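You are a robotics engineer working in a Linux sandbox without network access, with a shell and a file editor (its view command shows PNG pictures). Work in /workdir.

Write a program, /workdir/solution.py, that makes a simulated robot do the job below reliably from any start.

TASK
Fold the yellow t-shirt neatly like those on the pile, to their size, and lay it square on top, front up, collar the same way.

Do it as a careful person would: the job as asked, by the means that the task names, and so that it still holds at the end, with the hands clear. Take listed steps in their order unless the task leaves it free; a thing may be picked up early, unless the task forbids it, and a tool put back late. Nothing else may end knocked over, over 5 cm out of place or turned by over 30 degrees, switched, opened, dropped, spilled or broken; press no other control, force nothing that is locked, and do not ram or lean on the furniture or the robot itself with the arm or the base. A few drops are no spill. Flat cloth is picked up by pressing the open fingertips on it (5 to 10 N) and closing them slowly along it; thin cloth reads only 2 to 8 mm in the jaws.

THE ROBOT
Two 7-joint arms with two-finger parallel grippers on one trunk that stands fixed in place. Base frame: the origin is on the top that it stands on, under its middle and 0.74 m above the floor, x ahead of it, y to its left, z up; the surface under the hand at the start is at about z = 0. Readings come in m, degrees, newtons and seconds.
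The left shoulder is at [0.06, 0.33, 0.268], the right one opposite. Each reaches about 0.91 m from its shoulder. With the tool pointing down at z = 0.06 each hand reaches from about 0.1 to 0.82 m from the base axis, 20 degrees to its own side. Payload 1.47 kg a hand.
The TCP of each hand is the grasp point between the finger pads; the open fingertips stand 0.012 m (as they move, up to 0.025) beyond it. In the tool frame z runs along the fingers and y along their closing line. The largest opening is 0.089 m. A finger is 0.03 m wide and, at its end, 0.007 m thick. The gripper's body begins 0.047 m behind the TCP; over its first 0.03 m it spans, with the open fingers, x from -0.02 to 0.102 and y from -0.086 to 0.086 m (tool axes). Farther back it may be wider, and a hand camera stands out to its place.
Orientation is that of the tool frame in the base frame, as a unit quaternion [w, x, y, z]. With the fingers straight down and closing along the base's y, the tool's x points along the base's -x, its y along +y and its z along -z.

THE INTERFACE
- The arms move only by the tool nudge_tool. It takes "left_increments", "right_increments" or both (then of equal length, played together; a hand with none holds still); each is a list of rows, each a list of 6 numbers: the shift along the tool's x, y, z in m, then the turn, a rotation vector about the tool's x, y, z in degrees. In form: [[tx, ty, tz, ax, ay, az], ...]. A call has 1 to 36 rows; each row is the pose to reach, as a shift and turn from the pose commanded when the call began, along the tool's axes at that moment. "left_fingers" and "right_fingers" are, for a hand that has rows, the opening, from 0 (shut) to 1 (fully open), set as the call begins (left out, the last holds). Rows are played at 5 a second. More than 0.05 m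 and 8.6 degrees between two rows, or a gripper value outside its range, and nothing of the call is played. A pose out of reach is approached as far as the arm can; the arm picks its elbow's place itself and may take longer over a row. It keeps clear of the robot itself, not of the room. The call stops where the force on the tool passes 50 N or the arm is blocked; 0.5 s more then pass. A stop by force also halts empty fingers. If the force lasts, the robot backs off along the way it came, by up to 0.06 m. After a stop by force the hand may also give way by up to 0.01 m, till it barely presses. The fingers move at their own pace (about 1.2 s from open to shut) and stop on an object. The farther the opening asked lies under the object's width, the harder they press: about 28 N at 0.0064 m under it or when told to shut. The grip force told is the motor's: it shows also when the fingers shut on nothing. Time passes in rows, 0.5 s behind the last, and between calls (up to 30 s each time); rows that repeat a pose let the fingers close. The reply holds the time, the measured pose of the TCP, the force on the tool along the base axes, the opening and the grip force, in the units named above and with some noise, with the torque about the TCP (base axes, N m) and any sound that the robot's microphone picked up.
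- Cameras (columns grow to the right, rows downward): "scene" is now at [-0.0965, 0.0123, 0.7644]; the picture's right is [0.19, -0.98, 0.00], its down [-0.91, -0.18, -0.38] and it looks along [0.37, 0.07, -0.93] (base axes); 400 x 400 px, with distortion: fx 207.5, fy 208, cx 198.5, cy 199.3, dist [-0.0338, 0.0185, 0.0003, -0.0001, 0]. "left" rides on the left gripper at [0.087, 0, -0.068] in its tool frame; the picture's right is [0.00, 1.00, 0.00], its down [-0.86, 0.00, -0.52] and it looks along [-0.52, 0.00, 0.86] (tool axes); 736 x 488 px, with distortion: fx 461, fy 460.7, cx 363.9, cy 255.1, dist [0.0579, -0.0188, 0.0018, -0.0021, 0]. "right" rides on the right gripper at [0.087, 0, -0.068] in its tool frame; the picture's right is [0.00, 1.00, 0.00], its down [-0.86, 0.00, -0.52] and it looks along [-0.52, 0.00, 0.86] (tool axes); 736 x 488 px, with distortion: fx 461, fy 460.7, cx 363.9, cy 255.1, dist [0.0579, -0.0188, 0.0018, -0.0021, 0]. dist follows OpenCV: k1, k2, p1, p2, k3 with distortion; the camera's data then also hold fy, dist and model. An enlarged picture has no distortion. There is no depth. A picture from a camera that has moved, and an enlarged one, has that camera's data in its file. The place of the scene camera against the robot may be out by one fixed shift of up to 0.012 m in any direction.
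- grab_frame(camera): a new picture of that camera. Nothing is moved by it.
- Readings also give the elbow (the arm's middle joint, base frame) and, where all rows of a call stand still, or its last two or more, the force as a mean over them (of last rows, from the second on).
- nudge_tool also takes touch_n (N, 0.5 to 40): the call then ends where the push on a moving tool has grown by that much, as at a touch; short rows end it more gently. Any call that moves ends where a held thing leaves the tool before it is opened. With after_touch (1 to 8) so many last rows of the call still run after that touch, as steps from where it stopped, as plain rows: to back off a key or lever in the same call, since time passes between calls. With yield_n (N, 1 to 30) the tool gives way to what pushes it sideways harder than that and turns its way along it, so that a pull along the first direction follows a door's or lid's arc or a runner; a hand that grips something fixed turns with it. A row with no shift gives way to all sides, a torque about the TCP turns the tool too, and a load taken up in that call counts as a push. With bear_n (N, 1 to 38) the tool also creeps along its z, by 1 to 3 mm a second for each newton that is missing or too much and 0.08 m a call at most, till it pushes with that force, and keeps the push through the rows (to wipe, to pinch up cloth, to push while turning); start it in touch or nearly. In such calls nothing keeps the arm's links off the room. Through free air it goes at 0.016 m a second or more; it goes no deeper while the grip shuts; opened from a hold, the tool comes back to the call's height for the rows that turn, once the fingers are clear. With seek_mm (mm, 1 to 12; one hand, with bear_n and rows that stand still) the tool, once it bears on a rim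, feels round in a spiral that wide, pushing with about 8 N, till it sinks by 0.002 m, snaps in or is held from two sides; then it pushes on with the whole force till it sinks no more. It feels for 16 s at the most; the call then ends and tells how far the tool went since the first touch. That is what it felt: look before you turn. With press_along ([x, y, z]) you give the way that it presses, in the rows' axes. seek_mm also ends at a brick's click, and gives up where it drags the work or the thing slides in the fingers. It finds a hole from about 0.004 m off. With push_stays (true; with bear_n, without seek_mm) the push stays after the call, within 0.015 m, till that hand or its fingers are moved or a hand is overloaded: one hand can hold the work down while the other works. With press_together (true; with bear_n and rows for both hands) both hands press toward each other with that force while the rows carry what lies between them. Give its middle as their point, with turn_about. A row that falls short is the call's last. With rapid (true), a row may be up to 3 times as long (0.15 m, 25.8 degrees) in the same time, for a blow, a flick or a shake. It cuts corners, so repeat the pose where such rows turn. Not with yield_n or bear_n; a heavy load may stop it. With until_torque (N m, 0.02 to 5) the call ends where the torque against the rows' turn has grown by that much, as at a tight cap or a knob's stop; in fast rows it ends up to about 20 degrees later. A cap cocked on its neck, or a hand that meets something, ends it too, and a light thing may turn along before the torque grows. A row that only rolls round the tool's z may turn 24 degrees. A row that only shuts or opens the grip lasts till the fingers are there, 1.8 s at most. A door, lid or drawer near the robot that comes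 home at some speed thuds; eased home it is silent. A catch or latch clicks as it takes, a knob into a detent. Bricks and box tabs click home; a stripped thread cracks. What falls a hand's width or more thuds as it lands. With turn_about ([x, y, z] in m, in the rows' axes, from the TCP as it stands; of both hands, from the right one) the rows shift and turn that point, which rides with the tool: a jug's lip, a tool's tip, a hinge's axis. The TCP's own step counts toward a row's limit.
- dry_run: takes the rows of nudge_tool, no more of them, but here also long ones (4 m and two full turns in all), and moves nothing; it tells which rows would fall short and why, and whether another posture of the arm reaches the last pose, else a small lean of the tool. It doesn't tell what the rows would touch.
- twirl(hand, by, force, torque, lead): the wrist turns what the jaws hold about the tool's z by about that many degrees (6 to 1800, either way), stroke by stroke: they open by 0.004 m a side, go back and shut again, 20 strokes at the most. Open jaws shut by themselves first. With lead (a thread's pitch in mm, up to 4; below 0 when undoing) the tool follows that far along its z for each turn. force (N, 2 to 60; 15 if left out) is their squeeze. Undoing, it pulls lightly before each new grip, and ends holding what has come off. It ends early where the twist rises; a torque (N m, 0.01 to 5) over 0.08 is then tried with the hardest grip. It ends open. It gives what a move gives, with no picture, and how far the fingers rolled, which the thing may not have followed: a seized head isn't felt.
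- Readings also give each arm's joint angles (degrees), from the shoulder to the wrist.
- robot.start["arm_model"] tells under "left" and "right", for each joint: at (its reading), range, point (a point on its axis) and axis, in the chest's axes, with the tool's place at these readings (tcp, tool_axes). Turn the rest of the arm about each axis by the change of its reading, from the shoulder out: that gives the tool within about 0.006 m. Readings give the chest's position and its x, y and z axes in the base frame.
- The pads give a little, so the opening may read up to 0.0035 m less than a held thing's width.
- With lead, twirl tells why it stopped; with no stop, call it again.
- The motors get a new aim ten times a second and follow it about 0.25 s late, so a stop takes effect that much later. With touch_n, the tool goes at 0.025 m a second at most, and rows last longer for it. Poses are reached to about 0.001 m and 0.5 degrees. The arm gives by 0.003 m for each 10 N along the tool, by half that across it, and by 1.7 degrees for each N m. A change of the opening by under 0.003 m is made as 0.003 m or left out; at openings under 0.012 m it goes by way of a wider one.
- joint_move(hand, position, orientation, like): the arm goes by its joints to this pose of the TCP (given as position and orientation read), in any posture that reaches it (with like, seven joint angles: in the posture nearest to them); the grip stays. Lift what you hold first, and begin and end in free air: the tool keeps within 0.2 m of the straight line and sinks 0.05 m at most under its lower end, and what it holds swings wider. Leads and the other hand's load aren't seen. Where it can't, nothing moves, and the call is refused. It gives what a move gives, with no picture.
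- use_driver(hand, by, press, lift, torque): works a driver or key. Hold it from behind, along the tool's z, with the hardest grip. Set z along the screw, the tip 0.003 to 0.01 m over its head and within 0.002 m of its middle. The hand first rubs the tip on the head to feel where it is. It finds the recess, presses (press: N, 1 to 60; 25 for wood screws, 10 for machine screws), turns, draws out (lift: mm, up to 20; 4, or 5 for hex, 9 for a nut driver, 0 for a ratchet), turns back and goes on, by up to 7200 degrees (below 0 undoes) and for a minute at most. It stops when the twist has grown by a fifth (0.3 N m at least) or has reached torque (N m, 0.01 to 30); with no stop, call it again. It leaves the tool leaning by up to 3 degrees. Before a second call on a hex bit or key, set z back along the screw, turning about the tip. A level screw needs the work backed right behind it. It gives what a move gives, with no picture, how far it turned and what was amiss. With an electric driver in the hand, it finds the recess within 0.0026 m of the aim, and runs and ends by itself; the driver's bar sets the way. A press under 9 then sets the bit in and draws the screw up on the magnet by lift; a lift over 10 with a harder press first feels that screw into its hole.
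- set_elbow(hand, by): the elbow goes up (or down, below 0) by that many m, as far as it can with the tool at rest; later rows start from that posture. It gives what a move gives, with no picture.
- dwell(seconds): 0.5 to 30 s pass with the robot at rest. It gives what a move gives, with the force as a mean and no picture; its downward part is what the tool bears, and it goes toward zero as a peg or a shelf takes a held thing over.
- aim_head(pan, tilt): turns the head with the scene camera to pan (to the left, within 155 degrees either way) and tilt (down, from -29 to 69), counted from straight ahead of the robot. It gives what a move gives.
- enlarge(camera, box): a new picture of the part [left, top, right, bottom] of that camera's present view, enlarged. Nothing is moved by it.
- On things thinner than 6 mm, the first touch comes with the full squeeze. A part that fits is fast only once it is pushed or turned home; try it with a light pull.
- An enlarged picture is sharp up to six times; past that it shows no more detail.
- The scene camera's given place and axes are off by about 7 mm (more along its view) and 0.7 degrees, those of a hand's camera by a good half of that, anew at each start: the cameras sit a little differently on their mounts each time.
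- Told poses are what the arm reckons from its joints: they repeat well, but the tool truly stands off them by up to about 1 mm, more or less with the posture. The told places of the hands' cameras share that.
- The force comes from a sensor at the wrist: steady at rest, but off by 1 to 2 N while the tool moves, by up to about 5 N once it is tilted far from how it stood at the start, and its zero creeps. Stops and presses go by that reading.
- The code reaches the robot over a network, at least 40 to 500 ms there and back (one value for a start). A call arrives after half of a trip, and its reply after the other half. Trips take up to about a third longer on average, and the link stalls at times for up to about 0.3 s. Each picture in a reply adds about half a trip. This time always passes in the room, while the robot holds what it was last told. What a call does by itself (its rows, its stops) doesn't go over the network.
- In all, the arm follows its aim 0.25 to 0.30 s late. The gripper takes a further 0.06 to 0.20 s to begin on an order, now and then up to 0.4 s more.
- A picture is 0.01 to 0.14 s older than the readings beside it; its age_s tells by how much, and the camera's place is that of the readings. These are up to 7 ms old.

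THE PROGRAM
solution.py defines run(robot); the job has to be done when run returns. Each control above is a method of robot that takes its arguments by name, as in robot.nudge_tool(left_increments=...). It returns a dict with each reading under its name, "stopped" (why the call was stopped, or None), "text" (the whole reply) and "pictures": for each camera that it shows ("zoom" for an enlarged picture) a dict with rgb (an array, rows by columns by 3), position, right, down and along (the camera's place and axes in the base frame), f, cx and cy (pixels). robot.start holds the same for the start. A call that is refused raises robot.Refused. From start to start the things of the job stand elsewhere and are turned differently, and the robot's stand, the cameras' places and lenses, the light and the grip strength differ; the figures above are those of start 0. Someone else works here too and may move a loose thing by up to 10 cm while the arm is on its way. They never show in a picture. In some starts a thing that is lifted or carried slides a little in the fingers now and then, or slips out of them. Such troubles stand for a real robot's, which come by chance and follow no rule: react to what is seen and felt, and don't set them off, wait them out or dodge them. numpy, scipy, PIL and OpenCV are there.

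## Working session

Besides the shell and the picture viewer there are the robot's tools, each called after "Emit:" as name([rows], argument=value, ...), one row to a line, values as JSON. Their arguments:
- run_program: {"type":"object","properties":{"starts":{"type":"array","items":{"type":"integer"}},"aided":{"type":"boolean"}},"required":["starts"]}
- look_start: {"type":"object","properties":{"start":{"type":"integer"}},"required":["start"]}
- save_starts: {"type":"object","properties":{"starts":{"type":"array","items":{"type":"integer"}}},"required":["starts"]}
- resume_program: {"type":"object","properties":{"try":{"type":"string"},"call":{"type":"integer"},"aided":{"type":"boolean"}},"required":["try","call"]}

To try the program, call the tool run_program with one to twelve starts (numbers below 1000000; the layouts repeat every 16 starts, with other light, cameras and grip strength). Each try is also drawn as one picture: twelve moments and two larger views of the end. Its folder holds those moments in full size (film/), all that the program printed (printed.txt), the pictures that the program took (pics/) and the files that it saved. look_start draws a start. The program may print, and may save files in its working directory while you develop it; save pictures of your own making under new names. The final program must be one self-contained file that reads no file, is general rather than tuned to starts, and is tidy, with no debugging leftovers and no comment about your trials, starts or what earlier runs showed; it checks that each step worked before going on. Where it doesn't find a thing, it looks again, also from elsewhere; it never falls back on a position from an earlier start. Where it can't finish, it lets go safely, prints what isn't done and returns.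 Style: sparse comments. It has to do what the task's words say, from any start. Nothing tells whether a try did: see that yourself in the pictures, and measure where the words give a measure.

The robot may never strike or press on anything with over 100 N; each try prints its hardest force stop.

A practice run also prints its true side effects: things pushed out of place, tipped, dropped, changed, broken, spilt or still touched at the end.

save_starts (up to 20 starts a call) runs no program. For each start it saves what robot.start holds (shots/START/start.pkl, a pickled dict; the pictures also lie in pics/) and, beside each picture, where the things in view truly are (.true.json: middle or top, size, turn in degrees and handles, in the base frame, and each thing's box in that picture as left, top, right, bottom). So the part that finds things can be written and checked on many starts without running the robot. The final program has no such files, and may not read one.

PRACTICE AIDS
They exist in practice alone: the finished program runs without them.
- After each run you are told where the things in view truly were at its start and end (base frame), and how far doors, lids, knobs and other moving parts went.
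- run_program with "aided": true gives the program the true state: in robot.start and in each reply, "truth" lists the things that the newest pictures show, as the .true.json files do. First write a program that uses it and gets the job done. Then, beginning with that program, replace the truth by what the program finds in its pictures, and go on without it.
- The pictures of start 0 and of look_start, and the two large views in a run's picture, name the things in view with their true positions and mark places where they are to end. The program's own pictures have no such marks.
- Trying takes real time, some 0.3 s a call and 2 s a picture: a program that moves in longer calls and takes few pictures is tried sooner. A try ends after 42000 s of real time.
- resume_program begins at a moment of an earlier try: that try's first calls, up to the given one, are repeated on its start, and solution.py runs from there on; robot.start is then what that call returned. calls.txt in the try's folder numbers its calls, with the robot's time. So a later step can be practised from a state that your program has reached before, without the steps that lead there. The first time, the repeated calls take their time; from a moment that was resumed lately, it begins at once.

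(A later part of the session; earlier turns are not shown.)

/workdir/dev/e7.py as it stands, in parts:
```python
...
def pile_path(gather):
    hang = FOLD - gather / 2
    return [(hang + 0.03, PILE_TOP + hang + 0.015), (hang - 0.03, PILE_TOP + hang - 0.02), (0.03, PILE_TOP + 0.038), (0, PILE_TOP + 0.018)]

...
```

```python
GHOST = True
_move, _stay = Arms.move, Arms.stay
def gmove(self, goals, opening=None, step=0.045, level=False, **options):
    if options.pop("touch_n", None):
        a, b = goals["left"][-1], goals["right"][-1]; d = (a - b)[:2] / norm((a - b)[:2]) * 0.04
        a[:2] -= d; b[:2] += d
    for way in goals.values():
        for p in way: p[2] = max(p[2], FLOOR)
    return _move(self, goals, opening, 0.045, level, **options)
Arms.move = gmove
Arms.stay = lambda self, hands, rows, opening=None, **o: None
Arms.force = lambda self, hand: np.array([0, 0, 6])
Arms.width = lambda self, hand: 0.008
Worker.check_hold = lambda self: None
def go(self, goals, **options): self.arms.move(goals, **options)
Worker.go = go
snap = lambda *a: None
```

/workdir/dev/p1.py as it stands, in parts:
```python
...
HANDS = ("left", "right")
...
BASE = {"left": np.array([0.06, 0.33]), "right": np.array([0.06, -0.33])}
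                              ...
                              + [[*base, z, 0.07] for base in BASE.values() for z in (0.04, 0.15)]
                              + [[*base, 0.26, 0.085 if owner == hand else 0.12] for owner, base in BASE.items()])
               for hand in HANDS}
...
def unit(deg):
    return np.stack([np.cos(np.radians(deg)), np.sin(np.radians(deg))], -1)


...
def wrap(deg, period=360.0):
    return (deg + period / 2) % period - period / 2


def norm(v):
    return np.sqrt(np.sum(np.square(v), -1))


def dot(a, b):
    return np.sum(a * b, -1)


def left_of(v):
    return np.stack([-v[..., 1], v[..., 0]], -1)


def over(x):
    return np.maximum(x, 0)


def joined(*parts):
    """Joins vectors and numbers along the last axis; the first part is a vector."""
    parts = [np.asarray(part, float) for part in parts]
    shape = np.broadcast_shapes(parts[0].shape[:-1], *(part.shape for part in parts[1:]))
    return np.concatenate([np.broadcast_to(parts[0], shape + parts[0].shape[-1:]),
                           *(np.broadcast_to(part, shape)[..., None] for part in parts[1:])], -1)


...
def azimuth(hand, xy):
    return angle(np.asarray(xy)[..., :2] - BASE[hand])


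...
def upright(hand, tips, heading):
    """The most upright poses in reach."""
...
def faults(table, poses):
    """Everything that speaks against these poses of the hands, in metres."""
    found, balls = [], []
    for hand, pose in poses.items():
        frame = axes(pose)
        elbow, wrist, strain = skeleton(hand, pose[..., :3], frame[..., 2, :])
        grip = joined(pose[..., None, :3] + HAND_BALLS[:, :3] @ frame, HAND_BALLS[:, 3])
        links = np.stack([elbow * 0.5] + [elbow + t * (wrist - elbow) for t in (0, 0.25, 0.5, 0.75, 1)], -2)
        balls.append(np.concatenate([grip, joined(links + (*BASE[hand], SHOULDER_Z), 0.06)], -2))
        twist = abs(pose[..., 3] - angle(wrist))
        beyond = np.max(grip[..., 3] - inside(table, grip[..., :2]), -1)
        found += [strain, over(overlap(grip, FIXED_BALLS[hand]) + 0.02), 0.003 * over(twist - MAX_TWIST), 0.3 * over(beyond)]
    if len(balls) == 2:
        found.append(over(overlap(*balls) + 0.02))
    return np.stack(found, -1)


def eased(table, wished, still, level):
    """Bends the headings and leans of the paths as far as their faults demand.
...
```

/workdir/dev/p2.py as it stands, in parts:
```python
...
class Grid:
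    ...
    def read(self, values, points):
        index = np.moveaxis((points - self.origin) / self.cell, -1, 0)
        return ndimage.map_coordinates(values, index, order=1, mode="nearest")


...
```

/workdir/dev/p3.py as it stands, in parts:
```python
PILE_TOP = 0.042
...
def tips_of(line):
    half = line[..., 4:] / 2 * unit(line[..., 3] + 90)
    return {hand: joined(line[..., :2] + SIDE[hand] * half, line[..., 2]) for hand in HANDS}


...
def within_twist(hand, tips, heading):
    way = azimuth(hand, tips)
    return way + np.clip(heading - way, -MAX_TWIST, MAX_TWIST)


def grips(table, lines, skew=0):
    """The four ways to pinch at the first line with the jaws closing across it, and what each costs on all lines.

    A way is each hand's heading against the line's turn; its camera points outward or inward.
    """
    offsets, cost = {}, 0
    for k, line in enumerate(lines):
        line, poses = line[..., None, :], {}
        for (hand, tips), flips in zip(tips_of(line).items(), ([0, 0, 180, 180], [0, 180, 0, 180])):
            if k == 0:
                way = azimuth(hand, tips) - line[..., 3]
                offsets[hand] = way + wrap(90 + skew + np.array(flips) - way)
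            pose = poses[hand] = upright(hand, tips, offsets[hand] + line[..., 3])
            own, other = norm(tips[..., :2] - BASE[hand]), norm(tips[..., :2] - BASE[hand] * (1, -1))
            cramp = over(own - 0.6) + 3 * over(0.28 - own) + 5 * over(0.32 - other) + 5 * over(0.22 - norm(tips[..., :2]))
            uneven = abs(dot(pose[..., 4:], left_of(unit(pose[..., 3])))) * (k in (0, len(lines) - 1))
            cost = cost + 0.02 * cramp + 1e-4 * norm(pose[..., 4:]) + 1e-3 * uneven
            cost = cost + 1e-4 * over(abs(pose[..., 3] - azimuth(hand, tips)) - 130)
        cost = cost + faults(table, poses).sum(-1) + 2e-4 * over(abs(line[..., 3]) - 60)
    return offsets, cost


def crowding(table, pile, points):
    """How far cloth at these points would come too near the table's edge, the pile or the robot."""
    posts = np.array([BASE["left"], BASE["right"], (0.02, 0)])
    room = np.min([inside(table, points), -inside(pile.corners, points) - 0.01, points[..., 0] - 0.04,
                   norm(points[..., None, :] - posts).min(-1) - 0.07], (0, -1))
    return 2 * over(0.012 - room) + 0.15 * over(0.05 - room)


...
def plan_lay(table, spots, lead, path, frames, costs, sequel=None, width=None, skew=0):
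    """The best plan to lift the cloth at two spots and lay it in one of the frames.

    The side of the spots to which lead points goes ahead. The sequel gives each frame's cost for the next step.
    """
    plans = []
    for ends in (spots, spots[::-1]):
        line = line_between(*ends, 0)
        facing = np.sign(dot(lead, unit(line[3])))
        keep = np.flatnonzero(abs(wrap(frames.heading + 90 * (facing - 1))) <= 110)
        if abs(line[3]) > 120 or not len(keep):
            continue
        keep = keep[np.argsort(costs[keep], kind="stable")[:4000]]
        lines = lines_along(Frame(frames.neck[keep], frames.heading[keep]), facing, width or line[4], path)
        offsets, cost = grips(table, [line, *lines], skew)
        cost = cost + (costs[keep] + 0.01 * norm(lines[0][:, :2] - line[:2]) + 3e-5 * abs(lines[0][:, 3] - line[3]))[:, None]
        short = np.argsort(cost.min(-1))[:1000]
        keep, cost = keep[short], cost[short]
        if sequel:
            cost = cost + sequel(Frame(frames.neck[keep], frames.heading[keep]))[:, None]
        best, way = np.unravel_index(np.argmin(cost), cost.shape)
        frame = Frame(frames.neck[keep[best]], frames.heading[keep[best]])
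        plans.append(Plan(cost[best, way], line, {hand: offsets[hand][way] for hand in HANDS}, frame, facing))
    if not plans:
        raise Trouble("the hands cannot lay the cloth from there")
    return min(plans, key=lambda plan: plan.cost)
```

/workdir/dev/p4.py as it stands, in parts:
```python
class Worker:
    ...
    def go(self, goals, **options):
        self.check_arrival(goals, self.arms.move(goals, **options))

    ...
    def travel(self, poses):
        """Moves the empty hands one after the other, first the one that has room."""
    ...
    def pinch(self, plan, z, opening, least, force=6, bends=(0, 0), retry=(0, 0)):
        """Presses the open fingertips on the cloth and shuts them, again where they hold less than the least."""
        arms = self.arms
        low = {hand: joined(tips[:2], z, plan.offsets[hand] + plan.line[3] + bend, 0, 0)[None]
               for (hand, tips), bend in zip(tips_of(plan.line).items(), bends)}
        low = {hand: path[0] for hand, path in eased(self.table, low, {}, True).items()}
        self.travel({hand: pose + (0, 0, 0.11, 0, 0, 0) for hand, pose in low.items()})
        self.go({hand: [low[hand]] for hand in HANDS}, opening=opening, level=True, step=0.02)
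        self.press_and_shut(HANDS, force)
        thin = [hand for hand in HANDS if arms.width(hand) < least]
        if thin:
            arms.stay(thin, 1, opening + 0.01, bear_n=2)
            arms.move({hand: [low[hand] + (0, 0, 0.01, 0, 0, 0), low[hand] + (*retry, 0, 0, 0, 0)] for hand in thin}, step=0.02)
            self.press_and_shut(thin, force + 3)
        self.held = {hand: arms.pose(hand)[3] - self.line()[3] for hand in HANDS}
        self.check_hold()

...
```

```bash
cd /workdir/dev; python3 - <<'E'
s=open('p3.py').read()
a=s.index('    offsets, cost = {}, 0\n'); b=s.index('def crowding')
s=s[:a]+'''    offsets, cost = {}, 0
    for k, line in enumerate(lines):
        line, poses, down = line[..., None, :], {}, k in (0, len(lines) - 1)
        for (hand, tips), flips in zip(tips_of(line).items(), ([0, 0, 180, 180], [0, 180, 0, 180])):
            if k == 0:
                way = azimuth(hand, tips) - line[..., 3]
                offsets[hand] = way + wrap(90 + skew + np.array(flips) - way)
            heading = offsets[hand] + line[..., 3]
            pose = poses[hand] = upright(hand, tips, within_twist(hand, tips, heading))
            own, other = norm(tips[..., :2] - BASE[hand]), norm(tips[..., :2] - BASE[hand] * (1, -1))
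            cramp = over(own - 0.6) + 12 * over(0.3 - own) + 5 * over(0.32 - other) + 5 * over(0.22 - norm(tips[..., :2]))
            uneven = abs(dot(pose[..., 4:], left_of(unit(heading))))
            cost = cost + 0.02 * cramp + 1e-4 * norm(pose[..., 4:]) + 5e-5 * over(abs(heading - azimuth(hand, tips)) - 130)
            cost = cost + (3e-4 + 1.5e-3 * down) * abs(pose[..., 3] - heading) + 1e-3 * down * uneven
        cost = cost + faults(table, poses).sum(-1) * (1 if down else 0.5) + 2e-4 * over(abs(line[..., 3]) - 60)
    return offsets, cost


'''+s[b:]
open('p3.py','w').write(s)
s=open('p4.py').read()
a=s.index('        low = {hand: joined(tips[:2], z'); b=s.index('        self.go({hand: [low[hand]] for hand in HANDS}, opening')
s=s[:a]+'''        ways = {hand: joined(tips[:2], z + np.linspace(0.11, 0, 4), plan.offsets[hand] + plan.line[3] + bend, 0, 0)
                for (hand, tips), bend in zip(tips_of(plan.line).items(), bends)}
        ways = eased(self.table, ways, {}, True)
        low = {hand: way[-1] for hand, way in ways.items()}
        self.travel({hand: way[0] for hand, way in ways.items()})
'''+s[b:]
open('p4.py','w').write(s)
E
cat > mockall.sh <<'E'
cd /workdir/dev; (python3 mock.py $1 0 1 2 3 4 5 6 7 > /tmp/a.txt 2>&1 &  python3 mock.py $1 8 9 10 11 12 13 14 15 > /tmp/b.txt 2>&1; wait); cat /tmp/a.txt /tmp/b.txt | cut -c1-170
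E
bash mockall.sh e7.py | grep -v "PLAN \(cuffs\|hem\|side\)" | grep -v ^done
```

```text
0 sim 119 cpu 15
      FAULTS [0.    0.    0.    0.011 0.001 0.    0.    0.    0.   ] #18 {} rows=22 t=51.0 real=6 
      FAULTS [0.    0.    0.    0.011 0.    0.    0.    0.    0.   ] #19 {} rows=23 t=56.3 real=7 
   PLAN pile cost 0.157 [  0.416  -0.      0.    -29.834   0.138] {'left': 90, 'right': -90} [ 0.129 -0.158] 180.0 -1.0
1 sim 128 cpu 9
      FAULTS [0.    0.    0.    0.    0.    0.    0.    0.007 0.   ] #10 {} rows=16 t=29.6 real=17 
   PLAN pile cost 0.140 [  0.406  -0.184   0.    -49.986   0.138] {'left': 90, 'right': -90} [0.373 0.262] 346.0 1.0
      FAULTS [0.001 0.    0.    0.    0.    0.033 0.    0.    0.   ] #46 {} rows=3 t=111.8 real=24 
      FAULTS [0.    0.    0.    0.    0.    0.035 0.    0.    0.   ] #47 {} rows=18 t=116.1 real=25 
2 sim 127 cpu 7
      FAULTS [0.    0.    0.    0.    0.    0.    0.    0.007 0.   ] #10 {} rows=11 t=27.4 real=26 
   PLAN pile cost 0.136 [  0.374  -0.133   0.    -40.034   0.138] {'left': 90, 'right': -90} [0.384 0.266] 344.0 1.0
      FAULTS [0.001 0.    0.    0.    0.    0.03  0.    0.    0.   ] #46 {} rows=4 t=110.4 real=32 
      FAULTS [0.    0.    0.    0.    0.    0.031 0.    0.    0.   ] #47 {} rows=20 t=115.1 real=32 
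3 sim 122 cpu 22
      FAULTS [0.    0.    0.    0.    0.    0.    0.    0.007 0.   ] #10 {} rows=15 t=28.8 real=36 
   PLAN pile cost 0.079 [  0.389  -0.181   0.    -49.986   0.138] {'left': 90, 'right': -90} [0.425 0.262] 23.0 1.0
4 sim 124 cpu 10
      FAULTS [0.    0.    0.    0.    0.    0.    0.    0.007 0.   ] #13 {} rows=16 t=30.1 real=56 
   PLAN pile cost 0.088 [  0.377  -0.129   0.    -40.034   0.138] {'left': 90, 'right': -89} [0.398 0.316] 3.0 1.0
5 sim 123 cpu 12
      FAULTS [0.    0.    0.    0.    0.    0.    0.    0.007 0.   ] #10 {} rows=15 t=28.2 real=65 
   PLAN pile cost 0.096 [  0.402  -0.187   0.    -49.986   0.138] {'left': 89, 'right': -89} [0.406 0.41 ] 29.0 1.0
6 sim 120 cpu 14
      FAULTS [0.    0.    0.    0.011 0.001 0.    0.    0.    0.   ] #19 {} rows=19 t=50.9 real=80 
      FAULTS [0.    0.    0.    0.011 0.001 0.    0.    0.    0.   ] #20 {} rows=19 t=55.4 real=81 
   PLAN pile cost 0.066 [ 0.341  0.025  0.    59.94   0.138] {'left': -270, 'right': -90} [ 0.337 -0.434] 211.0 -1.0
7 sim 124 cpu 5
   PLAN pile cost 0.137 [  0.446  -0.001   0.    -29.834   0.138] {'left': -90, 'right': -89} [ 0.336 -0.407] 243.0 -1.0
8 sim 121 cpu 9
      FAULTS [0.    0.    0.    0.    0.    0.    0.    0.005 0.   ] #10 {} rows=15 t=28.2 real=2 
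      FAULTS [0.    0.    0.    0.    0.    0.    0.    0.005 0.   ] #35 {} rows=2 t=84.3 real=8 
   PLAN pile cost 0.077 [  0.441  -0.253   0.    -60.148   0.138] {'left': 90, 'right': -89} [0.409 0.074] 328.0 1.0
9 sim 131 cpu 8
      FAULTS [0.    0.017 0.    0.    0.    0.    0.    0.    0.   ] #13 {} rows=4 t=32.1 real=11 
   PLAN pile cost 0.125 [  0.377  -0.256   0.    -60.148   0.138] {'left': 90, 'right': -89} [0.326 0.109] 348.0 1.0
10 sim 130 cpu 7
      FAULTS [0.    0.    0.    0.001 0.    0.    0.    0.008 0.   ] #11 {} rows=13 t=29.1 real=19 
   PLAN pile cost 0.124 [  0.324  -0.08    0.    -29.961   0.139] {'left': 90, 'right': -90} [0.378 0.296] 19.0 1.0
      FAULTS [0.    0.018 0.    0.    0.    0.    0.    0.    0.   ] #48 {} rows=12 t=113.8 real=23 
      FAULTS [0.    0.02  0.    0.    0.    0.    0.    0.    0.001] #49 {} rows=16 t=117.7 real=24 
11 sim 130 cpu 7
      FAULTS [0.    0.    0.    0.001 0.    0.    0.    0.008 0.   ] #11 {} rows=13 t=28.9 real=26 
   PLAN pile cost 0.107 [  0.324  -0.08    0.    -29.961   0.139] {'left': 90, 'right': -90} [0.391 0.329] 2.0 1.0
      FAULTS [0.001 0.    0.    0.    0.    0.014 0.    0.    0.   ] #52 {} rows=3 t=115.2 real=30 
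      FAULTS [0.001 0.    0.    0.    0.    0.015 0.    0.    0.   ] #53 {} rows=23 t=120.5 real=30 
12 sim 130 cpu 19
      FAULTS [0.    0.    0.    0.    0.    0.    0.041 0.    0.   ] #1 {} rows=3 t=1.3 real=31 
      FAULTS [0.    0.    0.    0.001 0.    0.    0.    0.009 0.   ] #11 {} rows=13 t=29.7 real=31 
      FAULTS [0.    0.013 0.    0.    0.    0.    0.    0.    0.   ] #20 {} rows=13 t=57.6 real=37 
      FAULTS [0.    0.    0.    0.005 0.    0.    0.    0.001 0.   ] #33 {} rows=2 t=88.5 real=46 
   PLAN pile cost 0.228 [ 0.351 -0.088  0.    80.028  0.138] {'left': -89, 'right': -90} [0.371 0.28 ] 2.0 1.0
      FAULTS [0.    0.017 0.    0.    0.    0.    0.    0.    0.   ] #42 {} rows=3 t=113.0 real=50 
      FAULTS [0.    0.026 0.    0.    0.    0.    0.    0.    0.   ] #43 {} rows=2 t=114.1 real=50 
      FAULTS [0.    0.03  0.    0.001 0.    0.003 0.    0.    0.001] #44 {} rows=28 t=120.4 real=50 
13 sim 122 cpu 17
      FAULTS [0.003 0.    0.    0.    0.    0.    0.    0.    0.005] #9 {} rows=9 t=22.7 real=53 
      FAULTS [0.    0.    0.    0.008 0.    0.    0.    0.    0.   ] #21 {} rows=25 t=54.5 real=57 
      FAULTS [0.    0.    0.    0.008 0.    0.    0.    0.001 0.   ] #22 {} rows=25 t=60.2 real=57 
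   PLAN pile cost 0.098 [  0.433   0.016   0.    -29.834   0.138] {'left': 89, 'right': -90} [ 0.176 -0.158] 180.0 -1.0
14 sim 122 cpu 9
      FAULTS [0.    0.    0.    0.    0.    0.    0.    0.005 0.   ] #37 {} rows=2 t=85.7 real=73 
   PLAN pile cost 0.064 [  0.419  -0.255   0.    -60.148   0.138] {'left': 90, 'right': -90} [0.356 0.114] 23.0 1.0
15 sim 121 cpu 17
      FAULTS [0.    0.    0.    0.018 0.001 0.    0.    0.    0.   ] #17 {} rows=20 t=49.5 real=81 
      FAULTS [0.    0.    0.    0.017 0.    0.    0.    0.    0.   ] #18 {} rows=25 t=55.2 real=81 
      FAULTS [0.02  0.    0.    0.021 0.022 0.    0.    0.    0.086] #26 {} rows=30 t=79.6 real=90 
   PLAN pile cost 0.077 [ 0.478  0.257  0.    59.94   0.138] {'left': 90, 'right': -90} [ 0.175 -0.073] 196.0 -1.0
```

```bash
grep -A28 "PLAN side" /tmp/mock15.txt | cut -c1-130 | head -30; grep -B8 -A5 -m1 "FAULTS" /tmp/mock15.txt | cut -c1-130;  grep -A30 "PLAN pile" /tmp/mock1.txt | cut -c1-130 | tail -16
```

```text
PLAN side cost 0.133 [   0.529    0.246    0.    -119.877    0.366] {'left': 90, 'right': 90} [0.38 0.3 ] 150.0 -1.0
PLAN side cost 0.105 [   0.438    0.091    0.    -119.877    0.367] {'left': 90, 'right': 90} [0.54 0.22] -30.0 1.0
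#22 joint_move left t=67.0 real=88 
   l 0.598 -0.001 0.122 h-30 l(-0,-5) F[0.0, 0.0, 0.0] w0.0888 g0 q[31, -20, 0, 120, 0, 80, 1] sw0.00 ex0.02
   r 0.379 -0.214 0.330 h60 l(0,0) F[0.0, 0.0, 0.0] w0.0888 g0 q[20, -20, 0, 120, 0, 80, -39] sw0.00 ex0.14
#23 {} rows=4 t=68.5 real=89 
   l 0.598 -0.001 0.122 h-30 l(-0,-5) F[0.0, 0.0, 0.0] w0.0888 g0 q[31, -20, 0, 120, 0, 80, 1] sw0.00 ex0.02
   r 0.354 -0.115 0.278 h38 l(4,2) F[0.0, 0.0, 0.0] w0.0888 g0 q[0, 0, 0, 0, 0, 0, -1] sw0.00 ex0.14
#24 {} rows=12 t=71.6 real=89 
   l 0.598 -0.001 0.122 h-30 l(-0,-5) F[0.0, 0.0, 0.0] w0.0888 g0 q[31, -20, 0, 120, 0, 80, 1] sw0.00 ex0.02
   r 0.279 0.182 0.122 h-30 l(15,8) F[0.0, 0.0, 0.0] w0.0888 g0 q[0, 0, 0, 0, 0, 0, 98] sw0.00 ex0.14
#25 {'left_fingers': 0.39, 'right_fingers': 0.39} rows=3 t=72.9 real=89 
   l 0.598 -0.001 0.012 h-30 l(1,-1) F[0.0, 0.0, 0.0] w0.0888 g0 q[0, 0, 0, 0, 0, 0, 1] sw0.00 ex0.02
   r 0.279 0.182 0.012 h-29 l(5,-3) F[0.0, 0.0, 0.0] w0.0888 g0 q[0, 0, 0, 0, 0, 0, 96] sw0.00 ex0.14
   FAULTS [0.02  0.    0.    0.021 0.022 0.    0.    0.    0.086]
#26 {} rows=30 t=79.6 real=90 
   l 0.622 0.386 0.362 h60 l(0,0) F[0.0, 0.0, 0.0] w0.0888 g0 q[0, 0, 0, 0, 0, 0, 54] sw0.00 ex0.02
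   r 0.437 0.066 0.362 h60 l(-0,0) F[0.0, 0.0, 0.0] w0.0888 g0 q[0, 0, 0, 0, 0, 0, -13] sw0.00 ex0.14
#27 {} rows=7 t=81.7 real=90 
   l 0.466 0.476 0.157 h60 l(0,-0) F[0.0, 0.0, 0.0] w0.0888 g0 q[0, 0, 0, 0, 0, 0, 40] sw0.00 ex0.02
   r 0.281 0.156 0.157 h60 l(0,-0) F[0.0, 0.0, 0.0] w0.0888 g0 q[0, 0, 0, 0, 0, 0, 5] sw0.00 ex0.14
#28 {} rows=8 t=84.0 real=91 
   l 0.633 0.380 0.014 h60 l(-10,15) F[0.0, 0.0, 0.0] w0.0888 g0 q[0, 0, 0, 0, 0, 0, 54] sw0.00 ex0.02
   r 0.448 0.060 0.014 h60 l(-26,15) F[0.0, 0.0, 0.0] w0.0888 g0 q[0, 0, 0, 0, 0, 0, -16] sw0.00 ex0.14
#29 {} rows=2 t=85.1 real=91 
   l 0.667 0.360 0.020 h65 l(-2,15) F[0.0, 0.0, 0.0] w0.0888 g0 q[0, 0, 0, 0, 0, 0, 62] sw0.00 ex0.02
   r 0.482 0.040 0.020 h60 l(-26,15) F[0.0, 0.0, 0.0] w0.0888 g0 q[0, 0, 0, 0, 0, 0, -20] sw0.00 ex0.14
#30 {} rows=3 t=86.4 real=91 
   l 0.667 0.360 0.150 h67 l(1,15) F[0.0, 0.0, 0.0] w0.0888 g0 q[0, 0, 0, 0, 0, 0, 64] sw0.00 ex0.02
   r 0.482 0.040 0.150 h60 l(-26,15) F[0.0, 0.0, 0.0] w0.0888 g0 q[0, 0, 0, 0, 0, 0, -20] sw0.00 ex0.14
   l 0.425 0.398 0.122 h80 l(0,0) F[0.0, 0.0, 0.0] w0.0888 g0 q[-10, -20, 0, 120, 0, 80, 69] sw0.00 ex0.02
   r 0.379 -0.214 0.330 h80 l(0,0) F[0.0, 0.0, 0.0] w0.0888 g0 q[20, -20, 0, 120, 0, 80, -60] sw0.00 ex0.14
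#15 joint_move right t=43.5 real=80 
   l 0.425 0.398 0.122 h80 l(0,0) F[0.0, 0.0, 0.0] w0.0888 g0 q[-10, -20, 0, 120, 0, 80, 69] sw0.00 ex0.02
   r 0.381 0.158 0.122 h80 l(0,0) F[0.0, 0.0, 0.0] w0.0888 g0 q[56, -20, 0, 120, 0, 80, -23] sw0.00 ex0.14
#16 {'left_fingers': 0.56, 'right_fingers': 0.56} rows=3 t=44.8 real=80 
   l 0.425 0.398 0.012 h80 l(0,0) F[0.0, 0.0, 0.0] w0.0888 g0 q[0, 0, 0, 0, 0, 0, 69] sw0.00 ex0.02
   r 0.381 0.158 0.012 h80 l(0,0) F[0.0, 0.0, 0.0] w0.0888 g0 q[0, 0, 0, 0, 0, 0, -23] sw0.00 ex0.14
   FAULTS [0.    0.    0.    0.018 0.001 0.    0.    0.    0.   ]
#17 {} rows=20 t=49.5 real=81 
   l 0.784 0.136 0.429 h65 l(43,-5) F[0.0, 0.0, 0.0] w0.0888 g0 q[0, 0, 0, 0, 0, 0, 85] sw0.00 ex0.02
   r 0.662 -0.075 0.429 h60 l(17,8) F[0.0, 0.0, 0.0] w0.0888 g0 q[0, 0, 0, 0, 0, 0, -38] sw0.00 ex0.14
   FAULTS [0.    0.    0.    0.017 0.    0.    0.    0.    0.   ]
#18 {} rows=25 t=55.2 real=81 
   r 0.229 0.035 0.282 h-97 l(-1,4) F[0.0, 0.0, 0.0] w0.0887 g0 q[0, 0, 0, 0, 0, 0, 161] sw0.00 ex0.03
#44 {} rows=5 t=108.8 real=24 
   l 0.224 0.285 0.282 h69 l(-25,0) F[0.0, 0.0, 0.0] w0.0887 g0 q[0, 0, 0, 0, 0, 0, 85] sw0.00 ex0.08
   r 0.174 0.156 0.282 h-86 l(-15,19) F[0.0, 0.0, 0.0] w0.0887 g0 q[0, 0, 0, 0, 0, 0, 164] sw0.00 ex0.03
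#45 {} rows=5 t=110.5 real=24 
   l 0.188 0.347 0.282 h73 l(-34,-1) F[0.0, 0.0, 0.0] w0.0887 g0 q[0, 0, 0, 0, 0, 0, 69] sw0.00 ex0.08
   r 0.148 0.215 0.282 h-83 l(-32,37) F[0.0, 0.0, 0.0] w0.0887 g0 q[0, 0, 0, 0, 0, 0, 173] sw0.00 ex0.03
   FAULTS [0.001 0.    0.    0.    0.    0.033 0.    0.    0.   ]
#46 {} rows=3 t=111.8 real=24 
   l 0.166 0.385 0.282 h76 l(-37,-3) F[0.0, 0.0, 0.0] w0.0887 g0 q[0, 0, 0, 0, 0, 0, 54] sw0.00 ex0.08
   r 0.132 0.251 0.282 h-81 l(-43,48) F[0.0, 0.0, 0.0] w0.0887 g0 q[0, 0, 0, 0, 0, 0, 185] sw0.00 ex0.03
   FAULTS [0.    0.    0.    0.    0.    0.035 0.    0.    0.   ]
#47 {} rows=18 t=116.1 real=25 
   l 0.214 0.373 0.229 h76 l(-24,-12) F[0.0, 0.0, 0.0] w0.0887 g0 q[0, 0, 0, 0, 0, 0, 63] sw0.00 ex0.08
   r 0.181 0.239 0.229 h-82 l(-39,40) F[0.0, 0.0, 0.0] w0.0887 g0 q[0, 0, 0, 0, 0, 0, 174] sw0.00 ex0.03
#48 {} rows=12 t=119.2 real=25 
```

```bash
cd /workdir/dev; python3 - <<'E'
s=open('p3.py').read()
s=s.replace("+ 2e-4 * over(abs(line[..., 3]) - 60)","+ 2e-4 * over(abs(line[..., 3]) - 60) + 3e-3 * over(abs(line[..., 3]) - 90)")
s=s.replace("        offsets, cost = grips(table, [line, *lines], skew)","        offsets, cost = grips(table, [line, (line + lines[0]) / 2, *lines], skew)")
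open('p3.py','w').write(s)
s=open('p1.py').read()
s=s.replace("0.3 * over(beyond)]","over(beyond)]").replace("0.085 if owner == hand else 0.12","0.085 if owner == hand else 0.1")
open('p1.py','w').write(s)
s=open('e7.py').read()
s=s.replace("[(hang + 0.03, PILE_TOP + hang + 0.015), (hang - 0.03, PILE_TOP + hang - 0.02),","[(hang + 0.01, PILE_TOP + hang + 0.01), (hang - 0.04, PILE_TOP + hang - 0.025),")
open('e7.py','w').write(s)
E
bash mockall.sh e7.py | grep -v "PLAN \(cuffs\|side\)" | grep -v ^done
```

```text
0 sim 120 cpu 13
   PLAN hem cost 0.030 [ 0.415 -0.18   0.     0.     0.244] {'left': 90, 'right': 90} [0.36 0.34] 110.0 -1.0
   PLAN pile cost 0.160 [  0.446   0.039   0.    -29.834   0.138] {'left': 90, 'right': -89} [ 0.129 -0.158] 180.0 -1.0
1 sim 126 cpu 11
   PLAN hem cost 0.032 [ 0.485 -0.22   0.     0.     0.244] {'left': 90, 'right': 90} [ 0.44 -0.24] -60.0 1.0
   PLAN pile cost 0.121 [  0.406  -0.184   0.    -49.986   0.138] {'left': 90, 'right': -90} [0.373 0.262] 346.0 1.0
      FAULTS [0.    0.    0.    0.    0.    0.004 0.    0.    0.   ] #47 {} rows=2 t=111.7 real=24 
      FAULTS [0.    0.    0.    0.    0.    0.006 0.    0.    0.   ] #48 {} rows=10 t=114.4 real=24 
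2 sim 124 cpu 24
   PLAN hem cost 0.034 [ 0.473 -0.259  0.     0.     0.236] {'left': 0, 'right': 0} [ 0.46 -0.28] -60.0 1.0
   PLAN pile cost 0.118 [  0.374  -0.133   0.    -40.034   0.138] {'left': 90, 'right': -90} [0.384 0.266] 344.0 1.0
3 sim 124 cpu 9
   PLAN hem cost 0.048 [ 0.454 -0.299  0.     0.     0.246] {'left': 0, 'right': 0} [ 0.44 -0.3 ] -70.0 1.0
   PLAN pile cost 0.072 [  0.39   -0.181   0.    -49.986   0.138] {'left': 89, 'right': -90} [0.425 0.262] 23.0 1.0
4 sim 125 cpu 13
   PLAN hem cost 0.040 [ 0.46  -0.22   0.     0.     0.244] {'left': 90, 'right': 90} [ 0.42 -0.26] -60.0 1.0
   PLAN pile cost 0.075 [  0.377  -0.129   0.    -40.034   0.138] {'left': 89, 'right': -89} [0.398 0.316] 3.0 1.0
5 sim 125 cpu 12
   PLAN hem cost 0.027 [ 0.493 -0.299  0.     0.     0.226] {'left': 0, 'right': 0} [ 0.48 -0.2 ] -60.0 1.0
   PLAN pile cost 0.087 [  0.402  -0.187   0.    -49.986   0.138] {'left': 89, 'right': -89} [0.406 0.41 ] 29.0 1.0
6 sim 121 cpu 9
   PLAN hem cost 0.039 [ 0.365 -0.067  0.    39.498  0.244] {'left': -89, 'right': -90} [ 0.26 -0.16] -120.0 -1.0
      FAULTS [0.    0.    0.    0.    0.    0.    0.    0.007 0.   ] #20 {} rows=8 t=52.0 real=87 
      FAULTS [0.    0.    0.    0.    0.    0.    0.    0.007 0.   ] #21 {} rows=15 t=55.7 real=87 
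   PLAN pile cost 0.086 [ 0.379 -0.005  0.    59.94   0.138] {'left': -270, 'right': -89} [ 0.337 -0.434] 211.0 -1.0
7 sim 123 cpu 8
   PLAN hem cost 0.033 [ 0.37  -0.078  0.    50.268  0.236] {'left': 0, 'right': 0} [0.26 0.22] 120.0 -1.0
   PLAN pile cost 0.158 [  0.486  -0.041   0.    -29.834   0.138] {'left': -90, 'right': -90} [ 0.336 -0.407] 243.0 -1.0
8 sim 121 cpu 9
   PLAN hem cost 0.082 [ 0.485 -0.34   0.     0.     0.244] {'left': 90, 'right': 89} [ 0.48 -0.4 ] -70.0 1.0
   PLAN pile cost 0.079 [  0.441  -0.254   0.    -60.148   0.138] {'left': 89, 'right': -90} [0.409 0.074] 328.0 1.0
9 sim 130 cpu 10
   PLAN hem cost 0.065 [ 0.433 -0.38   0.     0.     0.236] {'left': 0, 'right': 0} [ 0.42 -0.42] -70.0 1.0
   PLAN pile cost 0.129 [  0.377  -0.256   0.    -60.148   0.138] {'left': 89, 'right': -90} [0.326 0.109] 348.0 1.0
10 sim 125 cpu 23
   PLAN hem cost 0.071 [ 0.425 -0.299  0.     0.     0.244] {'left': -89, 'right': -90} [0.34 0.06] 90.0 1.0
   PLAN pile cost 0.121 [0.34  0.011 0.    0.046 0.139] {'left': 90, 'right': -89} [0.378 0.296] 19.0 1.0
      FAULTS [0.    0.006 0.    0.    0.    0.    0.    0.    0.   ] #43 {} rows=3 t=110.1 real=41 
      FAULTS [0.    0.009 0.    0.    0.    0.    0.    0.    0.001] #44 {} rows=13 t=113.4 real=42 
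11 sim 126 cpu 11
   PLAN hem cost 0.057 [ 0.433 -0.299  0.     0.     0.236] {'left': 0, 'right': 0} [ 0.4  -0.28] -80.0 1.0
   PLAN pile cost 0.097 [  0.323  -0.08    0.    -29.961   0.139] {'left': 90, 'right': -89} [0.391 0.329] 2.0 1.0
12 sim 128 cpu 10
      FAULTS [0.    0.    0.    0.    0.    0.    0.041 0.    0.   ] #1 {} rows=3 t=1.3 real=52 
   PLAN hem cost 0.100 [ 0.366 -0.32   0.     0.     0.244] {'left': -90, 'right': -89} [0.28 0.06] 90.0 1.0
   PLAN pile cost 0.232 [ 0.331 -0.108  0.    80.028  0.138] {'left': -90, 'right': -90} [0.371 0.28 ] 2.0 1.0
      FAULTS [0.    0.009 0.    0.    0.    0.    0.    0.    0.   ] #45 {} rows=3 t=114.9 real=61 
      FAULTS [0.    0.012 0.    0.    0.    0.    0.    0.    0.   ] #46 {} rows=21 t=119.8 real=62 
13 sim 120 cpu 15
      FAULTS [0.003 0.    0.    0.    0.    0.    0.    0.    0.005] #9 {} rows=9 t=22.7 real=66 
   PLAN hem cost 0.029 [0.407 0.28  0.    0.    0.236] {'left': 0, 'right': 180} [0.34 0.34] 120.0 -1.0
   PLAN pile cost 0.101 [  0.448   0.043   0.    -29.834   0.138] {'left': 90, 'right': -90} [ 0.176 -0.158] 180.0 -1.0
14 sim 123 cpu 11
   PLAN hem cost 0.049 [ 0.473 -0.36   0.     0.     0.236] {'left': 0, 'right': 0} [ 0.46 -0.4 ] -70.0 1.0
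   PLAN pile cost 0.080 [  0.419  -0.255   0.    -60.148   0.138] {'left': 90, 'right': -90} [0.356 0.114] 23.0 1.0
15 sim 114 cpu 12
   PLAN hem cost 0.046 [  0.403   0.278   0.    -10.309   0.244] {'left': 89, 'right': 89} [0.38 0.44] 110.0 -1.0
   PLAN pile cost 0.110 [  0.474   0.144   0.    -40.002   0.137] {'left': 90, 'right': -90} [ 0.175 -0.073] 196.0 -1.0
```

```bash
cd /workdir/dev; (cat p1.py p2.py p3.py p4.py dbg.py e7.py ghost.py; echo "FLOOR = 0.12") > ../solution.py
```

```text
(no output)
```

Emit:
run_program(starts=[0,1,2,5,6,7,8,9,10,12,13,15], aided=true)

```text
start 0: the program ran to its end; ended at 152 s after 69 calls; force stops 0; side effects: none; picture: runs/012_start0/film.png
truly, at the start (base frame, m): yellow t-shirt middle [0.257, 0.192, 0.031], its own corners (two of the hem, then the upper outer ends) [[0.227, 0.175, 0.008], [0.254, 0.173, 0.001], [0.329, 0.116, 0.001], [0.214, 0.286, 0.002]], the middle of its top edge [0.297, 0.216, 0.002], 21% lying open; folded blue t-shirt middle [0.219, -0.158, 0.031], turned -90.0 degrees; folded green t-shirt middle [0.229, -0.155, 0.01], turned -92.0 degrees
truly, at the end (base frame, m): yellow t-shirt middle [0.257, 0.192, 0.031], its own corners (two of the hem, then the upper outer ends) [[0.227, 0.175, 0.008], [0.254, 0.173, 0.001], [0.329, 0.116, 0.001], [0.214, 0.286, 0.002]], the middle of its top edge [0.297, 0.216, 0.002], 21% lying open; folded blue t-shirt middle [0.219, -0.158, 0.031], turned -90.0 degrees; folded green t-shirt middle [0.229, -0.155, 0.01], turned -92.0 degrees
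done

start 1: the program ran to its end; ended at 148 s after 80 calls; force stops 0; side effects: none; picture: runs/012_start1/film.png
truly, at the start (base frame, m): yellow t-shirt middle [0.288, 0.033, 0.031], its own corners (two of the hem, then the upper outer ends) [[0.314, 0.054, 0.008], [0.288, 0.052, 0.001], [0.205, 0.096, 0.001], [0.346, -0.053, 0.002]], the middle of its top edge [0.252, 0.003, 0.002], 21% lying open; folded blue t-shirt middle [0.286, 0.284, 0.031], turned 76.0 degrees; folded green t-shirt middle [0.276, 0.284, 0.01], turned 73.0 degrees
truly, at the end (base frame, m): yellow t-shirt middle [0.288, 0.033, 0.031], its own corners (two of the hem, then the upper outer ends) [[0.314, 0.054, 0.008], [0.288, 0.052, 0.001], [0.205, 0.096, 0.001], [0.346, -0.053, 0.002]], the middle of its top edge [0.252, 0.003, 0.002], 21% lying open; folded blue t-shirt middle [0.286, 0.284, 0.031], turned 76.0 degrees; folded green t-shirt middle [0.276, 0.284, 0.01], turned 73.0 degrees
done

start 2: the program ran to its end; ended at 147 s after 79 calls; force stops 0; side effects: none; picture: runs/012_start2/film.png
truly, at the start (base frame, m): yellow t-shirt middle [0.373, 0.003, 0.031], its own corners (two of the hem, then the upper outer ends) [[0.407, 0.001, 0.008], [0.386, 0.017, 0.001], [0.353, 0.105, 0.001], [0.358, -0.1, 0.002]], the middle of its top edge [0.326, 0.004, 0.002], 21% lying open; folded blue t-shirt middle [0.302, 0.289, 0.031], turned 74.0 degrees; folded green t-shirt middle [0.293, 0.288, 0.01], turned 71.0 degrees
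truly, at the end (base frame, m): yellow t-shirt middle [0.373, 0.003, 0.031], its own corners (two of the hem, then the upper outer ends) [[0.407, 0.001, 0.008], [0.386, 0.017, 0.001], [0.353, 0.105, 0.001], [0.358, -0.1, 0.002]], the middle of its top edge [0.326, 0.004, 0.002], 21% lying open; folded blue t-shirt middle [0.302, 0.289, 0.031], turned 74.0 degrees; folded green t-shirt middle [0.293, 0.288, 0.01], turned 71.0 degrees
done

start 5: the program ran to its end; ended at 152 s after 77 calls; force stops 0; side effects: none; picture: runs/012_start5/film.png
truly, at the start (base frame, m): yellow t-shirt middle [0.357, 0.056, 0.031], its own corners (two of the hem, then the upper outer ends) [[0.39, 0.064, 0.008], [0.366, 0.074, 0.001], [0.31, 0.149, 0.001], [0.373, -0.046, 0.002]], the middle of its top edge [0.312, 0.045, 0.002], 21% lying open; folded blue t-shirt middle [0.325, 0.365, 0.031], turned 119.0 degrees; folded green t-shirt middle [0.319, 0.36, 0.01], turned 117.0 degrees
truly, at the end (base frame, m): yellow t-shirt middle [0.357, 0.056, 0.031], its own corners (two of the hem, then the upper outer ends) [[0.39, 0.064, 0.008], [0.366, 0.074, 0.001], [0.31, 0.149, 0.001], [0.373, -0.046, 0.002]], the middle of its top edge [0.312, 0.045, 0.002], 21% lying open; folded blue t-shirt middle [0.325, 0.365, 0.031], turned 119.0 degrees; folded green t-shirt middle [0.319, 0.36, 0.01], turned 117.0 degrees
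done

start 6: the program ran to its end; ended at 132 s after 68 calls; force stops 0; side effects: none; picture: runs/012_start6/film.png
truly, at the start (base frame, m): yellow t-shirt middle [0.294, -0.147, 0.031], its own corners (two of the hem, then the upper outer ends) [[0.282, -0.179, 0.008], [0.304, -0.163, 0.001], [0.397, -0.156, 0.001], [0.199, -0.104, 0.002]], the middle of its top edge [0.308, -0.102, 0.002], 21% lying open; folded blue t-shirt middle [0.412, -0.389, 0.031], turned -59.0 degrees; folded green t-shirt middle [0.419, -0.382, 0.01], turned -62.0 degrees
truly, at the end (base frame, m): yellow t-shirt middle [0.294, -0.147, 0.031], its own corners (two of the hem, then the upper outer ends) [[0.282, -0.179, 0.008], [0.304, -0.163, 0.001], [0.397, -0.156, 0.001], [0.199, -0.104, 0.002]], the middle of its top edge [0.308, -0.102, 0.002], 21% lying open; folded blue t-shirt middle [0.412, -0.389, 0.031], turned -59.0 degrees; folded green t-shirt middle [0.419, -0.382, 0.01], turned -62.0 degrees
done

start 7: the program ran to its end; ended at 139 s after 66 calls; force stops 0; side effects: none; picture: runs/012_start7/film.png
truly, at the start (base frame, m): yellow t-shirt middle [0.196, -0.092, 0.031], its own corners (two of the hem, then the upper outer ends) [[0.176, -0.12, 0.008], [0.201, -0.11, 0.001], [0.293, -0.129, 0.001], [0.116, -0.026, 0.002]], the middle of its top edge [0.222, -0.053, 0.002], 21% lying open; folded blue t-shirt middle [0.377, -0.327, 0.031], turned -27.0 degrees; folded green t-shirt middle [0.376, -0.313, 0.01], turned -29.0 degrees
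truly, at the end (base frame, m): yellow t-shirt middle [0.196, -0.092, 0.031], its own corners (two of the hem, then the upper outer ends) [[0.176, -0.12, 0.008], [0.201, -0.11, 0.001], [0.293, -0.129, 0.001], [0.116, -0.026, 0.002]], the middle of its top edge [0.222, -0.053, 0.002], 21% lying open; folded blue t-shirt middle [0.377, -0.327, 0.031], turned -27.0 degrees; folded green t-shirt middle [0.376, -0.313, 0.01], turned -29.0 degrees
done

start 8: the program ran to its end; ended at 152 s after 77 calls; force stops 0; side effects: none; picture: runs/012_start8/film.png
truly, at the start (base frame, m): yellow t-shirt middle [0.304, -0.205, 0.031], its own corners (two of the hem, then the upper outer ends) [[0.338, -0.199, 0.008], [0.313, -0.188, 0.001], [0.26, -0.111, 0.001], [0.316, -0.308, 0.002]], the middle of its top edge [0.259, -0.216, 0.002], 21% lying open; folded blue t-shirt middle [0.335, 0.12, 0.031], turned 58.0 degrees; folded green t-shirt middle [0.327, 0.118, 0.01], turned 55.0 degrees
truly, at the end (base frame, m): yellow t-shirt middle [0.304, -0.205, 0.031], its own corners (two of the hem, then the upper outer ends) [[0.338, -0.199, 0.008], [0.313, -0.188, 0.001], [0.26, -0.111, 0.001], [0.316, -0.308, 0.002]], the middle of its top edge [0.259, -0.216, 0.002], 21% lying open; folded blue t-shirt middle [0.335, 0.12, 0.031], turned 58.0 degrees; folded green t-shirt middle [0.327, 0.118, 0.01], turned 55.0 degrees
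done

start 9: the program ran to its end; ended at 166 s after 87 calls; force stops 0; side effects: none; picture: runs/012_start9/film.png
truly, at the start (base frame, m): yellow t-shirt middle [0.211, -0.178, 0.031], its own corners (two of the hem, then the upper outer ends) [[0.242, -0.165, 0.008], [0.217, -0.159, 0.001], [0.15, -0.094, 0.001], [0.242, -0.276, 0.002]], the middle of its top edge [0.168, -0.196, 0.002], 22% lying open; folded blue t-shirt middle [0.233, 0.129, 0.031], turned 78.0 degrees; folded green t-shirt middle [0.223, 0.131, 0.01], turned 76.0 degrees
truly, at the end (base frame, m): yellow t-shirt middle [0.211, -0.178, 0.031], its own corners (two of the hem, then the upper outer ends) [[0.242, -0.165, 0.008], [0.217, -0.159, 0.001], [0.15, -0.094, 0.001], [0.242, -0.276, 0.002]], the middle of its top edge [0.168, -0.196, 0.002], 22% lying open; folded blue t-shirt middle [0.233, 0.129, 0.031], turned 78.0 degrees; folded green t-shirt middle [0.223, 0.131, 0.01], turned 76.0 degrees
done

start 10: the program ran to its end; ended at 146 s after 77 calls; force stops 0; side effects: none; picture: runs/012_start10/film.png
truly, at the start (base frame, m): yellow t-shirt middle [0.281, 0.013, 0.031], its own corners (two of the hem, then the upper outer ends) [[0.314, 0.023, 0.008], [0.288, 0.031, 0.001], [0.227, 0.102, 0.001], [0.304, -0.088, 0.002]], the middle of its top edge [0.237, -0.001, 0.002], 21% lying open; folded blue t-shirt middle [0.293, 0.267, 0.031], turned 109.0 degrees; folded green t-shirt middle [0.284, 0.257, 0.01], turned 106.0 degrees
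truly, at the end (base frame, m): yellow t-shirt middle [0.281, 0.013, 0.031], its own corners (two of the hem, then the upper outer ends) [[0.314, 0.023, 0.008], [0.288, 0.031, 0.001], [0.227, 0.102, 0.001], [0.304, -0.088, 0.002]], the middle of its top edge [0.237, -0.001, 0.002], 21% lying open; folded blue t-shirt middle [0.293, 0.267, 0.031], turned 109.0 degrees; folded green t-shirt middle [0.284, 0.257, 0.01], turned 106.0 degrees
done

start 12: the program ran to its end; ended at 150 s after 71 calls; force stops 0; side effects: none; picture: runs/012_start12/film.png
truly, at the start (base frame, m): yellow t-shirt middle [0.267, -0.053, 0.031], its own corners (two of the hem, then the upper outer ends) [[0.299, -0.04, 0.008], [0.273, -0.034, 0.001], [0.206, 0.032, 0.001], [0.297, -0.152, 0.002]], the middle of its top edge [0.224, -0.071, 0.002], 21% lying open; folded blue t-shirt middle [0.281, 0.277, 0.031], turned 92.0 degrees; folded green t-shirt middle [0.271, 0.272, 0.01], turned 90.0 degrees
truly, at the end (base frame, m): yellow t-shirt middle [0.267, -0.053, 0.031], its own corners (two of the hem, then the upper outer ends) [[0.299, -0.04, 0.008], [0.273, -0.034, 0.001], [0.206, 0.032, 0.001], [0.297, -0.152, 0.002]], the middle of its top edge [0.224, -0.071, 0.002], 21% lying open; folded blue t-shirt middle [0.281, 0.277, 0.031], turned 92.0 degrees; folded green t-shirt middle [0.271, 0.272, 0.01], turned 90.0 degrees
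done

start 13: the program ran to its end; ended at 176 s after 76 calls; force stops 0; side effects: none; picture: runs/012_start13/film.png
truly, at the start (base frame, m): yellow t-shirt middle [0.208, 0.156, 0.031], its own corners (two of the hem, then the upper outer ends) [[0.18, 0.137, 0.008], [0.207, 0.137, 0.001], [0.286, 0.086, 0.001], [0.158, 0.246, 0.002]], the middle of its top edge [0.247, 0.183, 0.002], 22% lying open; folded blue t-shirt middle [0.261, -0.158, 0.031], turned -90.0 degrees; folded green t-shirt middle [0.271, -0.154, 0.01], turned -92.0 degrees
truly, at the end (base frame, m): yellow t-shirt middle [0.208, 0.156, 0.031], its own corners (two of the hem, then the upper outer ends) [[0.18, 0.137, 0.008], [0.207, 0.137, 0.001], [0.286, 0.086, 0.001], [0.158, 0.246, 0.002]], the middle of its top edge [0.247, 0.183, 0.002], 22% lying open; folded blue t-shirt middle [0.261, -0.158, 0.031], turned -90.0 degrees; folded green t-shirt middle [0.271, -0.154, 0.01], turned -92.0 degrees
done

start 15: the program ran to its end; ended at 152 s after 66 calls; force stops 0; side effects: none; picture: runs/012_start15/film.png
truly, at the start (base frame, m): yellow t-shirt middle [0.291, 0.259, 0.031], its own corners (two of the hem, then the upper outer ends) [[0.258, 0.25, 0.008], [0.283, 0.242, 0.001], [0.343, 0.17, 0.001], [0.27, 0.361, 0.002]], the middle of its top edge [0.336, 0.274, 0.002], 22% lying open; folded blue t-shirt middle [0.264, -0.048, 0.031], turned -74.0 degrees; folded green t-shirt middle [0.274, -0.036, 0.01], turned -77.0 degrees
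truly, at the end (base frame, m): yellow t-shirt middle [0.291, 0.259, 0.031], its own corners (two of the hem, then the upper outer ends) [[0.258, 0.25, 0.008], [0.283, 0.242, 0.001], [0.343, 0.17, 0.001], [0.27, 0.361, 0.002]], the middle of its top edge [0.336, 0.274, 0.002], 22% lying open; folded blue t-shirt middle [0.264, -0.048, 0.031], turned -74.0 degrees; folded green t-shirt middle [0.274, -0.036, 0.01], turned -77.0 degrees
done
```

```bash
cd /workdir; for n in 0 1 2 5 6 7 8 9 10 12 13 15; do echo "== $n jm=$(grep -c joint_move runs/012_start$n/log.txt) minex=$(grep -o 'ex-[0-9.]*' runs/012_start$n/log.txt | sort | tail -1)"; grep -B3 SHORT runs/012_start$n/log.txt | grep -v "^--" | grep "^#\|SHORT" | cut -c1-230; done
```

```text
== 0 jm=20 minex=ex-0.12
== 1 jm=19 minex=ex-0.11
== 2 jm=18 minex=ex-0.10
#28 {} rows=2 t=41.8 real=146 stopped in row 2 (right hand): the arm was blocked (forearm on something outside); the commanded pose is now the measured one
   SHORT left [ 0.012 -0.     0.001  0.162 -0.244  0.405] left joints allow a turn about the tool's z of: [360.0, -10.0] | right joints allow a turn about the tool's z of: [340.0, -110.0] | the right forearm leant on something, up
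   SHORT right [ 0.015 -0.    -0.     0.73   0.766 -1.096] left joints allow a turn about the tool's z of: [360.0, -10.0] | right joints allow a turn about the tool's z of: [340.0, -110.0] | the right forearm leant on something, u
== 5 jm=20 minex=ex-0.09
#30 {} rows=2 t=51.0 real=175 stopped in row 2 (right hand): the arm was blocked (forearm on something outside); the commanded pose is now the measured one
   SHORT left [ 0.014 -0.001 -0.    -0.162  0.     0.162] left joints allow a turn about the tool's z of: [360.0, -10.0] | right joints allow a turn about the tool's z of: [340.0, -110.0] | the right forearm leant on something, up
   SHORT right [ 0.017 -0.001  0.     0.568  1.448 -0.837] left joints allow a turn about the tool's z of: [360.0, -10.0] | right joints allow a turn about the tool's z of: [340.0, -110.0] | the right forearm leant on something, u
== 6 jm=21 minex=ex-0.04
== 7 jm=19 minex=ex-0.06
== 8 jm=20 minex=ex-0.09
#29 {} rows=1 t=43.8 real=149 
   SHORT left [-0.001  0.    -0.028 -0.908  1.012  0.703] left hand out of reach, approached as far as the arm can: row 1 (row 1: the arm would meet the other arm; short by 0.027 m and 1.0 degrees) | left joints allow a turn about
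== 9 jm=18 minex=ex-0.11
#32 {} rows=1 t=48.3 real=155 
   SHORT left [ 0.    -0.    -0.026 -0.628  0.682  0.494] left hand out of reach, approached as far as the arm can: row 1 (row 1: the arm would meet the other arm; short by 0.026 m and 1.0 degrees) | left joints allow a turn about
== 10 jm=19 minex=ex-0.09
== 12 jm=19 minex=ex-0.06
#32 {} rows=1 t=51.0 real=164 
   SHORT left [ 0.    -0.    -0.028  0.     0.054  0.023] left hand out of reach, approached as far as the arm can: row 1 (row 1: the arm would meet the other arm; short by 0.028 m and 0.0 degrees) | left joints allow a turn about
== 13 jm=19 minex=ex-0.08
#44 {} rows=18 t=99.4 real=285 
   SHORT right [ 0.004 -0.003 -0.003 -0.321  0.19  -0.452] left joints allow a turn about the tool's z of: [150.0, -250.0] | right joints allow a turn about the tool's z of: [240.0, -150.0]
== 15 jm=18 minex=ex-0.09
```

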